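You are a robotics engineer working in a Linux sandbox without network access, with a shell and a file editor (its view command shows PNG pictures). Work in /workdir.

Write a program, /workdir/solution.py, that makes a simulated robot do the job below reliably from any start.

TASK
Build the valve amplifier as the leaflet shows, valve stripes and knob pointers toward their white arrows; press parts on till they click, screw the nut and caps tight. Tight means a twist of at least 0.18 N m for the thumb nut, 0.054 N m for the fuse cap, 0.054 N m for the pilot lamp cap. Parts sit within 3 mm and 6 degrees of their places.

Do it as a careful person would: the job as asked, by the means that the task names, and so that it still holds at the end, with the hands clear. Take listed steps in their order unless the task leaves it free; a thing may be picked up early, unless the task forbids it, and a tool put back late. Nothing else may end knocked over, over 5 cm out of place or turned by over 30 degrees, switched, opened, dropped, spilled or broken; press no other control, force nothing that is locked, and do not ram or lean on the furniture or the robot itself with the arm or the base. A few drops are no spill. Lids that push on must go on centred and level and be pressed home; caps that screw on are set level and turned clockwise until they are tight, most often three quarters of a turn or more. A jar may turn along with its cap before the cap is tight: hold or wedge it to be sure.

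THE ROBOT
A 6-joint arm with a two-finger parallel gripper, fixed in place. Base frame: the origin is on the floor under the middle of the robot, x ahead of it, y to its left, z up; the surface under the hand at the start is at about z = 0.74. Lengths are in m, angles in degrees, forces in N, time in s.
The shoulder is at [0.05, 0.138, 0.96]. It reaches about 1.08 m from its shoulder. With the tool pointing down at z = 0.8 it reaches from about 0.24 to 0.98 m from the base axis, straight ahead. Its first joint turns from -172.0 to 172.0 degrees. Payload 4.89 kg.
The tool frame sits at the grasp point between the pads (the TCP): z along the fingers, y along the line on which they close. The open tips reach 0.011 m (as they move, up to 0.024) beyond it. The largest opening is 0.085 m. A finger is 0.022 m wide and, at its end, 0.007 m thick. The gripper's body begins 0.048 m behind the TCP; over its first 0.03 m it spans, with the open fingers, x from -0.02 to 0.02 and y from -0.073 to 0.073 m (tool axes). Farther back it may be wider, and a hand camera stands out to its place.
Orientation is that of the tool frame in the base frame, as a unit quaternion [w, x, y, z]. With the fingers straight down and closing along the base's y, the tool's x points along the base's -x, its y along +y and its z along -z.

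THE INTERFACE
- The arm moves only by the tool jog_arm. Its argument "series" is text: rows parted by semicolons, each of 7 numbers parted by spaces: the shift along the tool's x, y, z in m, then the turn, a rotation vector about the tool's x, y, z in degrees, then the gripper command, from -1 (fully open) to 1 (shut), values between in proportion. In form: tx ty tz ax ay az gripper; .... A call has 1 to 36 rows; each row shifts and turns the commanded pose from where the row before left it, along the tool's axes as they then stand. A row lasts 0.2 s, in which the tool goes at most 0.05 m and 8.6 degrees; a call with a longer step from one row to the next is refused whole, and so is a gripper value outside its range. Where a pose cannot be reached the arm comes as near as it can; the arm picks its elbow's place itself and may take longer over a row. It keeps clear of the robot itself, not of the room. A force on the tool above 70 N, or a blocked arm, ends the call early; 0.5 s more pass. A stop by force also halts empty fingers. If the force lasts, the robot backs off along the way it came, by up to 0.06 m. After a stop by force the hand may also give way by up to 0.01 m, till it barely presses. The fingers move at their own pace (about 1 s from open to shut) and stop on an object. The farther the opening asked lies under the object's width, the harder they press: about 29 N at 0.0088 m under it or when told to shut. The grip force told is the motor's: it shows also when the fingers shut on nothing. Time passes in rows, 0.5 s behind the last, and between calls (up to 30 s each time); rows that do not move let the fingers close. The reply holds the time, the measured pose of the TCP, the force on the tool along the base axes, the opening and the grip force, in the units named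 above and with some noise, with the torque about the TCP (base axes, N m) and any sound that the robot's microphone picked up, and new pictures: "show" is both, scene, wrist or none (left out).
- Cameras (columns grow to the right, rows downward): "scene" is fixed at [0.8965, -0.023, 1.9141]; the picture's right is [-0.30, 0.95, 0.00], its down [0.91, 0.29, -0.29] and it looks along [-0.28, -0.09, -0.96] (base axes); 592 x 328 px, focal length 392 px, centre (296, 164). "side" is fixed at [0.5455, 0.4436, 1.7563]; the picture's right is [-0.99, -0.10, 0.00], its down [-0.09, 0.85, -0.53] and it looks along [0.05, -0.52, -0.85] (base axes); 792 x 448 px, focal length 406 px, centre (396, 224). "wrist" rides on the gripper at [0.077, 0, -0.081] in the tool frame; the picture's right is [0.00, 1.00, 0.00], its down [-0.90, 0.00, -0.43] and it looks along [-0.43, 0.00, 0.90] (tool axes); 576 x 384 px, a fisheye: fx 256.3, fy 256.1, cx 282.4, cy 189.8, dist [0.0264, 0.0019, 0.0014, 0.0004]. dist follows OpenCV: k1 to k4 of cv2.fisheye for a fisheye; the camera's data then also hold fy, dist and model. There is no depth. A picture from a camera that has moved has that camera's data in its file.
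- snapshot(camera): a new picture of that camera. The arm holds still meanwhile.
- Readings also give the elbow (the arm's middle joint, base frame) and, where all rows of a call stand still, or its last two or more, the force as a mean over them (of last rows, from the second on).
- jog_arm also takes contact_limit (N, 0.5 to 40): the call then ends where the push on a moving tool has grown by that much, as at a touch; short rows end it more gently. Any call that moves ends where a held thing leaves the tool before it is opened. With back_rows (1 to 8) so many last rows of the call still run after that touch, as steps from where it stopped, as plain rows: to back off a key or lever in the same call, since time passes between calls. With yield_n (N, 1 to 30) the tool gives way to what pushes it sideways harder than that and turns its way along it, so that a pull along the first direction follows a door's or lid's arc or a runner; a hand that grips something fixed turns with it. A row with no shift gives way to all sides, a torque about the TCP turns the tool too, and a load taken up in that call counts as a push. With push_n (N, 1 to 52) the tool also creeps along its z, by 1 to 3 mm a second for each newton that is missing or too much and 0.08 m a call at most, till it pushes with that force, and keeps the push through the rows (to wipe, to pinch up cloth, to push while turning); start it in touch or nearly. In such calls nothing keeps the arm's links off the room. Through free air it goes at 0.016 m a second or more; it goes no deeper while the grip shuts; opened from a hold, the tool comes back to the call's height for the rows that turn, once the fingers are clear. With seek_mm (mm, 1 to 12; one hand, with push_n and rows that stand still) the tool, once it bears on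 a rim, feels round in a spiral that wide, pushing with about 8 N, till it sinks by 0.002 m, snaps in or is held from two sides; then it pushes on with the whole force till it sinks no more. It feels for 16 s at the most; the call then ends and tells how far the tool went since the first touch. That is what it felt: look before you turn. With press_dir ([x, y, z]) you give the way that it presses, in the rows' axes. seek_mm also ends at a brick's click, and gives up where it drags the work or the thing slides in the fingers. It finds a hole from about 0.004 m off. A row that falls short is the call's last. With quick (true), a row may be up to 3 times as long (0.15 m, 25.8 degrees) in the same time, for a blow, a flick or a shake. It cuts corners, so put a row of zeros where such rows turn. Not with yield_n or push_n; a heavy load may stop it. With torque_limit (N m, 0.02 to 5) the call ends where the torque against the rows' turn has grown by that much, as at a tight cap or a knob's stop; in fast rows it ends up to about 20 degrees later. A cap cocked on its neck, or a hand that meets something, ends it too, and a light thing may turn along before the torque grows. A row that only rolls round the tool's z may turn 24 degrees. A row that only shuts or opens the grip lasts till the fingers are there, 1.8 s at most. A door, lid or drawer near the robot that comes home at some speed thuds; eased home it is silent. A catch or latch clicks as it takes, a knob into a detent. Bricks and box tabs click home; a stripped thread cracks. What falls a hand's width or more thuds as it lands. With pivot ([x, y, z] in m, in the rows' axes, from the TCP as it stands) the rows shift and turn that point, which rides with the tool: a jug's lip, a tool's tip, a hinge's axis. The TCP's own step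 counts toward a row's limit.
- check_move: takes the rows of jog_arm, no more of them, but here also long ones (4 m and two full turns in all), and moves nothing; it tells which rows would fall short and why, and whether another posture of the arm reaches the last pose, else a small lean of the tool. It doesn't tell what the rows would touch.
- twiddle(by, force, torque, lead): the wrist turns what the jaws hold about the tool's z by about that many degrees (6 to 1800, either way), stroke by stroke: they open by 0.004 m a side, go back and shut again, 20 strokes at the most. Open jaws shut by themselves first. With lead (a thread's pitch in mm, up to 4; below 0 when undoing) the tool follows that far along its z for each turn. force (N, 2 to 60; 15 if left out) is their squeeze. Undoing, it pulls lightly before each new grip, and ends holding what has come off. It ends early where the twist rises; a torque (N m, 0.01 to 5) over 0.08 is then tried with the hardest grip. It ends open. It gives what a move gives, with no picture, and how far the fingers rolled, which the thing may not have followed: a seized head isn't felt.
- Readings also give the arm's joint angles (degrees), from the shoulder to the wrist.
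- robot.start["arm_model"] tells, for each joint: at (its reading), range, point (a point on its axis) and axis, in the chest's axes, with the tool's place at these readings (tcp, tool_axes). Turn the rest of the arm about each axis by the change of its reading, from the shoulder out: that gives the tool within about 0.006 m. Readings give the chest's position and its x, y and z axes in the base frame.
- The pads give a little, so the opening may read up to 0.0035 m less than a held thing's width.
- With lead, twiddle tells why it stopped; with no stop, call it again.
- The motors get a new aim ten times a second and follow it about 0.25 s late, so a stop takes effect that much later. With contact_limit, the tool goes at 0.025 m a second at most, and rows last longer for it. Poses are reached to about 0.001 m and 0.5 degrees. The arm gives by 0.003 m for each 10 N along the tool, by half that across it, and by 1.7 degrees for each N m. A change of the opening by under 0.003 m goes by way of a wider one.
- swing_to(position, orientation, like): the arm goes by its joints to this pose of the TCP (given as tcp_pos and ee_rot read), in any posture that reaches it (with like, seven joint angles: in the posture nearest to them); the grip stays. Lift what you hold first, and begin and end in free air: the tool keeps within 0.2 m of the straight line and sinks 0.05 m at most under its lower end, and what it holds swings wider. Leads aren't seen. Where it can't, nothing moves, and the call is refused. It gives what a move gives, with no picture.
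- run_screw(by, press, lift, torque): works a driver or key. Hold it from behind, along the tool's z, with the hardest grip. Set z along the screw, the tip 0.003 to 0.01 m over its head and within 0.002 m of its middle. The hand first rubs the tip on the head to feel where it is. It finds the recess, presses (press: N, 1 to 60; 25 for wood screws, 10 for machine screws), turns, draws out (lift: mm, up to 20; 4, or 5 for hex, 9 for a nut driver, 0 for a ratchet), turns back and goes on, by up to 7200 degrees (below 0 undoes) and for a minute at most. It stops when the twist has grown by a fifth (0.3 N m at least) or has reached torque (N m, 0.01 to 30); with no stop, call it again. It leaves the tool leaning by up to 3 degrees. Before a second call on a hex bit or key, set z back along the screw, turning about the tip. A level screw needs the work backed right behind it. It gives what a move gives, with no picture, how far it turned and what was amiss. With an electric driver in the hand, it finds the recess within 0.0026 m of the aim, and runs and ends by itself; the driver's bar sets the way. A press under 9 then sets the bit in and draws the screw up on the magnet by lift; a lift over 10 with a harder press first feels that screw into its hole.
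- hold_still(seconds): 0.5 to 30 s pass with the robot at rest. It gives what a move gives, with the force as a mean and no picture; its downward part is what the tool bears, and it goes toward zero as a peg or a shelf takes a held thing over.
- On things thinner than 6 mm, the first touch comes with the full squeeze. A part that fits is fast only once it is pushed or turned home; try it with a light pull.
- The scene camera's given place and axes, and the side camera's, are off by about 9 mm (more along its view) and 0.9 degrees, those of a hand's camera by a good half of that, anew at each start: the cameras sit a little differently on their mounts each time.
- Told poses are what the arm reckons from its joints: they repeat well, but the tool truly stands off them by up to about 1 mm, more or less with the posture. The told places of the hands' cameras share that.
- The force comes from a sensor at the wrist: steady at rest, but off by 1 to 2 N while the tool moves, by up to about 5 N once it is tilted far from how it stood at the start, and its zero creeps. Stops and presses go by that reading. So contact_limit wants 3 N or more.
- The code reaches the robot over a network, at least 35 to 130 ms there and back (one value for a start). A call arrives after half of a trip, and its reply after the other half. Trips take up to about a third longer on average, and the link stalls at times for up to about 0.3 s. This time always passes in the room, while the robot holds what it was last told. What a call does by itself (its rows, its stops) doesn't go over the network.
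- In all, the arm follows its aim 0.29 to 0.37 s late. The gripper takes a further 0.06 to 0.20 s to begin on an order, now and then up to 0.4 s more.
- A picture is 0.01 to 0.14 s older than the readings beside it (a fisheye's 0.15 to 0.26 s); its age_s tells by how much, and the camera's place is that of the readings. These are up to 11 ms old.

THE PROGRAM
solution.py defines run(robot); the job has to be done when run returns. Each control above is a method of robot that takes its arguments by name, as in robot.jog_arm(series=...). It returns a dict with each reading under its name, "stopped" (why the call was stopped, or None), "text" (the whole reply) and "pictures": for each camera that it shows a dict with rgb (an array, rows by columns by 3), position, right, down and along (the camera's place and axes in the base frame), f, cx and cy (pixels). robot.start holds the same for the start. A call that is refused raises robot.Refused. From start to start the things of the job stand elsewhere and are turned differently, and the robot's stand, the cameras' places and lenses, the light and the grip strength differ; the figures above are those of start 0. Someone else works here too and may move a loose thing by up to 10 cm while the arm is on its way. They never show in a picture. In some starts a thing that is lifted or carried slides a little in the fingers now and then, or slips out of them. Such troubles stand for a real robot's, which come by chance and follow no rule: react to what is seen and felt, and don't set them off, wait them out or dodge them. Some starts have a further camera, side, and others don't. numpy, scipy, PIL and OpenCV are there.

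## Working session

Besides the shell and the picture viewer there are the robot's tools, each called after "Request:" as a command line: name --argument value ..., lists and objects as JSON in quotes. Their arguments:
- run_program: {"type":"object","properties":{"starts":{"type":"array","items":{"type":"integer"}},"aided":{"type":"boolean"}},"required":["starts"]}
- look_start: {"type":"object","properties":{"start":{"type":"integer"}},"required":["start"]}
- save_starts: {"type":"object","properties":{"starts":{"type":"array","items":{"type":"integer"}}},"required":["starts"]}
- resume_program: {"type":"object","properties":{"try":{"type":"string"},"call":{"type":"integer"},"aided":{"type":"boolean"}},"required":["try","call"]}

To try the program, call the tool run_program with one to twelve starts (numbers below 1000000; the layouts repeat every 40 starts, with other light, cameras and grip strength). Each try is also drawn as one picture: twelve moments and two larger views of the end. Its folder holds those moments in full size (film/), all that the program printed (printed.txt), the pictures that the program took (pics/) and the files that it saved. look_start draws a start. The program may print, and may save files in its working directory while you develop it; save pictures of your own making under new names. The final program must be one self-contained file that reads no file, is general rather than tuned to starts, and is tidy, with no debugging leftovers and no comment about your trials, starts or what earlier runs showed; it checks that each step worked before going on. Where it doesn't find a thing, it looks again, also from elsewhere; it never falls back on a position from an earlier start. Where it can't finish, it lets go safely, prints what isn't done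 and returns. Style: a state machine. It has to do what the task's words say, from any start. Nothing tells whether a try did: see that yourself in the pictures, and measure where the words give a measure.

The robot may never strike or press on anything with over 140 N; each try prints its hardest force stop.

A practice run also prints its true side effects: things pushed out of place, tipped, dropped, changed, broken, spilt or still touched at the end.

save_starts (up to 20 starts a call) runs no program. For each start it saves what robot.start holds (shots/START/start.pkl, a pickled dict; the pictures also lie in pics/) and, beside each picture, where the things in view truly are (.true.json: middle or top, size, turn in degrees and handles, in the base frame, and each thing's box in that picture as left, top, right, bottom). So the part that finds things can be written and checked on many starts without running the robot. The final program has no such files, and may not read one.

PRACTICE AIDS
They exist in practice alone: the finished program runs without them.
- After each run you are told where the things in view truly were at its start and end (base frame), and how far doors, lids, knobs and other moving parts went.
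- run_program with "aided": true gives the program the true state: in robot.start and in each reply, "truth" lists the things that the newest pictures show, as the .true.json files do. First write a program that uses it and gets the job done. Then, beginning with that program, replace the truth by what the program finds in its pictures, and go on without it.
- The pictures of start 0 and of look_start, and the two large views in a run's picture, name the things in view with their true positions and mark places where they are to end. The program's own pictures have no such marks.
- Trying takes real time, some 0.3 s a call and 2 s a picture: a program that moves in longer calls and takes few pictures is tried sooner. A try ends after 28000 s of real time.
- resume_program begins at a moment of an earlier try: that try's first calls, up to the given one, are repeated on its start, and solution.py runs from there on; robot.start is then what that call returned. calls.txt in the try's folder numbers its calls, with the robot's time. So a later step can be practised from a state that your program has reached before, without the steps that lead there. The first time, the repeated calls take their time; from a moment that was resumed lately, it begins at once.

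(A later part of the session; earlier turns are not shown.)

```bash
cd /workdir; cat dev/expbase.py | head -90; tail -25 dev/e5.py; cut -c1-230 runs/012_start0/printed.txt | head -30
```

```text
import numpy as np, cv2, pickle, time
from scipy.spatial.transform import Rotation as Rot
CAM=np.array([0.077,0,-0.081])
DOWN=Rot.from_quat([0,1,0,0])
def ori(yaw,pitch=0): return Rot.from_euler('z',yaw,degrees=True)*Rot.from_euler('y',pitch,degrees=True)*DOWN
def reach(w): return float(np.interp(w,[0,.021,.0425,.064,.0853],[.0242,.0242,.0224,.0182,.0111]))
class Arm:
    def __init__(s,robot):
        s.r=robot; s.last=robot.start; s.g=-1; s.log=[]; s.sync()
    def meas(s):
        q=s.last['ee_rot']; return np.array(s.last['tcp_pos']),Rot.from_quat([q[1],q[2],q[3],q[0]])
    def sync(s): s.p,s.R=s.meas()
    def rows(s,rows,**k):
        for i in range(0,len(rows),36):
            s.last=s.r.jog_arm(series=';'.join(' '.join('%.6f'%x for x in r) for r in rows[i:i+36]),**k)
            if s.last['stopped']: break
        return s.last
    def go(s,p,R=None,step=0.045,settle=0,**k):
        p=np.array(p,float); R=R or s.R
        rv=(s.R.inv()*R).as_rotvec(degrees=True)
        n=int(max(1,np.ceil(np.linalg.norm(p-s.p)/step-1e-6),np.ceil(np.linalg.norm(rv)/8)))
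        rows=[];Rc=s.R
        for i in range(n):
            d=Rc.inv().apply((p-s.p)/n); rows.append(list(d)+list(rv/n)+[s.g]); Rc=Rc*Rot.from_rotvec(rv/n,degrees=True)
        rows+=[[0]*6+[s.g]]*settle
        s.rows(rows,**k)
        if s.last['stopped'] or (not k and np.linalg.norm(s.meas()[0]-p)>0.012): s.sync()
        else: s.p,s.R=p,R
    def goyaw(s,p,yaw):
        cur=s.yaw(); d=yaw-cur
        if abs(d)>150: s.go((s.p+np.array(p))/2,ori(cur+d/2))
        s.go(p,ori(yaw))
    def yaw(s):
        j=s.last['joint angles']; x=s.R.apply([-1,0,0]); y=np.degrees(np.arctan2(x[1],x[0])); ref=j[0]-j[6]
        return ref+(y-ref+180)%360-180
    def fine(s,p,R=None):
        p=np.array(p,float); R=R or s.R
        s.go(p+[0,0,.012],R); s.go(p+[0,0,.006],R,step=0.003,settle=1); s.sync(); s.go(p,R,step=0.003,settle=1)
    def grip(s,w):
        s.g=float(np.clip(1-w/0.04265,-1,1)); s.rows([[0]*6+[s.g]])
    def show(s,t,full=False):
        L=s.last; extra={k:v for k,v in L.items() if not k.startswith('stopped') and k not in('text','pictures','clock','tcp_pos','ee_rot','force','torque','gripper_width','grasp_force','joint angles','elbow','chest position','chest axes','stopped','truth','mean force','stops so far',"joints allow a turn about the tool's z of")}
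        print(t,'t%.1f'%L['clock'],L['tcp_pos'],'F',L.get('mean force',L['force']),'T',L['torque'],'w',L['gripper_width'],L['grasp_force'],'yaw %.1f'%s.myaw(),(L['stopped'] or '')[:50],extra or '')
        if full: print('   |',L['text'].replace('\n',' | '))
    def myaw(s):
        x=s.meas()[1].apply([-1,0,0]); return np.degrees(np.arctan2(x[1],x[0]))
    def snap(s,tag,cam='wrist'):
        s.rows([[0]*6+[s.g]]*2)
        r=s.r.snapshot(camera=cam); r.update({k:s.last[k] for k in('tcp_pos','ee_rot','joint angles','gripper_width')})
        s.log.append((tag,r)); return r
    def dump(s): pickle.dump(s.log,open('log.pkl','wb'))
CY=-90.74; _a=np.radians(CY); EX=np.array([np.cos(_a),np.sin(_a),0]); EY=np.array([-np.sin(_a),np.cos(_a),0]); CO=np.array([0.7060,-0.18355,0.796])
def ch(x,y,z=0): return CO+EX*x*1e-3+EY*y*1e-3+[0,0,z*1e-3]
SAFE=0.97
def pick(a,tag,xy,ztip,w,yaw,openw=None,squeeze=0.012):
    a.g=float(np.clip(1-(openw or min(w+0.02,.0853))/0.04265,-1,1))
    a.go([a.p[0],a.p[1],SAFE]); a.goyaw([xy[0],xy[1],SAFE],yaw)
    z=ztip+reach(w)
    a.go([xy[0],xy[1],z+0.06]); a.fine([xy[0],xy[1],z+0.04]); a.snap(tag+':above')
    a.go([xy[0],xy[1],z],step=0.004,contact_limit=8); a.show(tag+' down')
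    a.grip(max(w-squeeze,0)); a.show(tag+' grip')
    a.snap(tag+':gripped')
    a.go([xy[0],xy[1],z+0.03],step=0.01); a.show(tag+' lift'); a.go([xy[0],xy[1],SAFE]); a.snap(tag+':held'); a.show(tag+' up')
def creep(a,tag,zmin,fmax,step=0.001):
    f0=a.last['force'][2]
    while a.p[2]>zmin:
        a.go(a.p-[0,0,step],step=step,settle=2); a.show(tag+' cmd %.4f'%a.p[2])
        if a.last['force'][2]-f0>fmax or a.last['stopped']: break
def run(robot):
    a=Arm(robot); a.R=ori(a.yaw())
    a.grip(0.04); a.sync(); a.go(a.p+[0,0,0.0],ori(a.yaw()))
    def place(tag,P,yaw,off,top,w,fmax=16,depth=0.022):
        a.goyaw([P[0],P[1],SAFE+0.03],yaw); a.fine(P+[0,0,top+0.004+off]); a.snap(tag+':hover'); a.show('hover')
        a.go(P+[0,0,off-0.025],step=0.002,contact_limit=6); a.show('desc h=%.4f'%(a.p[2]-off-P[2]))
        creep(a,tag,a.p[2]-depth,fmax,step=0.0015)
        a.snap(tag+':in')
        a.show('end h=%.4f'%(a.meas()[0][2]-off-P[2]))
        a.grip(w+0.012); a.show('open'); a.go(a.p+[0,0,0.04],step=.01);a.snap(tag+':left'); a.go([P[0],P[1],SAFE+0.03],step=.03)
    pick(a,'rect',(0.5649,0.2679),0.812,0.041,-20,openw=0.061,squeeze=0.02)
    a.go(a.p+[0,0,0.04])
    place('rect',ch(-35,66),-20.74,0.065+reach(.041),0.004,0.041)
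    pick(a,'power',(0.6068,0.1844),0.808,0.030,-20,openw=0.05,squeeze=0.02)
    a.go(a.p+[0,0,0.04])
    place('power',ch(40,66),-20+34.26+5,0.061+reach(.03),0.004,0.03)
    pick(a,'small',(0.4991,0.0874),0.790,0.030,-20,openw=0.05,squeeze=0.02)
    a.go(a.p+[0,0,0.04])
    place('small',ch(56,-2),-20+9.26-10,0.043+reach(.03),0.004,0.03)
    pick(a,'shield',(0.541,-0.337),0.780,0.040,0,openw=0.06,squeeze=0.02)
    a.go(a.p+[0,0,0.04])
    place('shield',ch(56,-2),60,0.040+reach(.04),0.062,0.04)
    a.dump()
rect down t1006.6 [0.5655, 0.2676, 0.8345] F [-1.3, -0.3, 0.3] T [0.04, -0.19, 0.0] w 0.0609 0.0 yaw -19.9  
rect grip t1008.0 [0.5655, 0.2677, 0.8347] F [-1.51, -0.33, 0.37] T [0.04, -0.22, 0.0] w 0.0408 28.6 yaw -19.9  
rect lift t1010.4 [0.565, 0.2676, 0.8647] F [-1.4, -0.2, -1.1] T [0.02, -0.19, -0.02] w 0.0408 28.7 yaw -19.9  
rect up t1012.7 [0.5653, 0.2678, 0.9707] F [-0.94, 0.09, -0.83] T [-0.02, -0.14, -0.02] w 0.0408 29.0 yaw -19.9  
hover t1023.1 [0.7733, -0.1499, 0.8917] F [-0.94, 0.25, -0.4] T [-0.01, -0.13, 0.0] w 0.0408 28.8 yaw -20.9  
desc h=-0.0105 t1026.2 [0.7727, -0.1497, 0.873] F [0.2, -0.3, -2.5] T [-0.05, -0.07, 0.01] w 0.0408 29.1 yaw -20.9 stopped in row 13: the force on the tool changed b {'heard': 'snap'}
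rect cmd 0.8715 t1027.5 [0.7728, -0.1497, 0.873] F [-4.59, -0.43, 1.81] T [0.0, -0.02, 0.02] w 0.0408 28.3 yaw -20.9  
rect cmd 0.8700 t1028.7 [0.7727, -0.1497, 0.873] F [-1.96, 0.2, 3.38] T [-0.02, -0.03, 0.01] w 0.0408 29.1 yaw -20.9  
rect cmd 0.8685 t1029.9 [0.7727, -0.1497, 0.873] F [-2.61, 0.71, 7.26] T [-0.05, 0.0, 0.0] w 0.0408 29.1 yaw -20.9  
rect cmd 0.8670 t1031.2 [0.7727, -0.1497, 0.873] F [-3.0, 1.19, 9.11] T [-0.05, 0.01, 0.0] w 0.0408 28.5 yaw -20.9  
rect cmd 0.8655 t1032.4 [0.7727, -0.1497, 0.873] F [-4.09, 1.61, 12.71] T [-0.02, 0.0, 0.0] w 0.0408 28.5 yaw -20.9  
rect cmd 0.8640 t1033.7 [0.7727, -0.1497, 0.873] F [-4.58, 1.7, 14.95] T [-0.02, 0.03, -0.02] w 0.0408 29.3 yaw -20.9  
end h=-0.0106 t1034.7 [0.7727, -0.1497, 0.8729] F [-4.65, 1.65, 15.01] T [-0.04, 0.01, 0.0] w 0.0408 28.6 yaw -20.9  
open t1036.8 [0.7727, -0.1497, 0.873] F [-1.26, 0.34, -0.16] T [-0.04, -0.18, 0.0] w 0.053 0.1 yaw -20.9  
power down t1053.1 [0.6069, 0.1846, 0.8315] F [-1.4, -0.1, -0.2] T [0.0, -0.19, 0.02] w 0.05 0.0 yaw -19.9  
power grip t1054.8 [0.6069, 0.1846, 0.8316] F [-1.3, -0.13, 0.27] T [0.04, -0.22, 0.02] w 0.0292 29.1 yaw -19.9  
power lift t1057.1 [0.6066, 0.1845, 0.8618] F [-1.3, -0.2, -0.5] T [0.03, -0.17, -0.03] w 0.0292 28.7 yaw -19.9  
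power up t1059.4 [0.6062, 0.1845, 0.9702] F [-0.74, -0.62, -0.48] T [0.07, -0.11, -0.01] w 0.0292 28.6 yaw -19.9  
hover t1067.9 [0.7721, -0.2246, 0.888] F [-1.56, 0.03, -0.23] T [0.01, -0.21, 0.01] w 0.0292 29.5 yaw 19.1  
desc h=-0.0107 t1071.0 [0.7711, -0.2242, 0.8697] F [-1.5, -0.1, -1.7] T [0.07, -0.21, 0.0] w 0.0292 29.0 yaw 19.2 stopped in row 12: the force on the tool changed b {'heard': 'snap'}
power cmd 0.8682 t1072.2 [0.7712, -0.2243, 0.8697] F [-3.3, 2.46, 1.51] T [0.11, -0.15, 0.01] w 0.0292 29.1 yaw 19.2  
power cmd 0.8667 t1073.5 [0.7712, -0.2242, 0.8697] F [-2.7, 0.64, 3.29] T [0.13, -0.14, 0.02] w 0.0292 28.6 yaw 19.2  
power cmd 0.8652 t1074.7 [0.7712, -0.2242, 0.8697] F [-3.45, 0.81, 6.87] T [0.18, -0.11, 0.02] w 0.0292 28.8 yaw 19.2  
power cmd 0.8637 t1075.9 [0.7712, -0.2242, 0.8697] F [-3.85, 0.69, 8.94] T [0.24, -0.08, 0.03] w 0.0292 28.9 yaw 19.2  
power cmd 0.8622 t1077.2 [0.7712, -0.2242, 0.8697] F [-4.48, 0.99, 12.64] T [0.24, 0.0, 0.04] w 0.0292 28.4 yaw 19.2  
power cmd 0.8607 t1078.4 [0.7712, -0.2242, 0.8697] F [-4.97, 1.44, 14.81] T [0.16, -0.02, 0.04] w 0.0292 28.8 yaw 19.3  
end h=-0.0107 t1079.5 [0.7712, -0.2242, 0.8697] F [-5.16, 1.43, 14.85] T [0.15, -0.04, 0.04] w 0.0292 28.7 yaw 19.3  
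open t1081.2 [0.7711, -0.2242, 0.8697] F [-1.79, -0.58, 0.05] T [0.1, -0.24, 0.01] w 0.0422 0.1 yaw 19.3  
small down t1097.9 [0.4988, 0.0878, 0.8131] F [-0.7, -0.7, -0.2] T [0.1, -0.09, 0.02] w 0.05 0.0 yaw -19.9  
small grip t1099.4 [0.4988, 0.0878, 0.8133] F [-0.84, -0.45, 0.18] T [0.07, -0.1, 0.02] w 0.0279 29.0 yaw -19.9  
```

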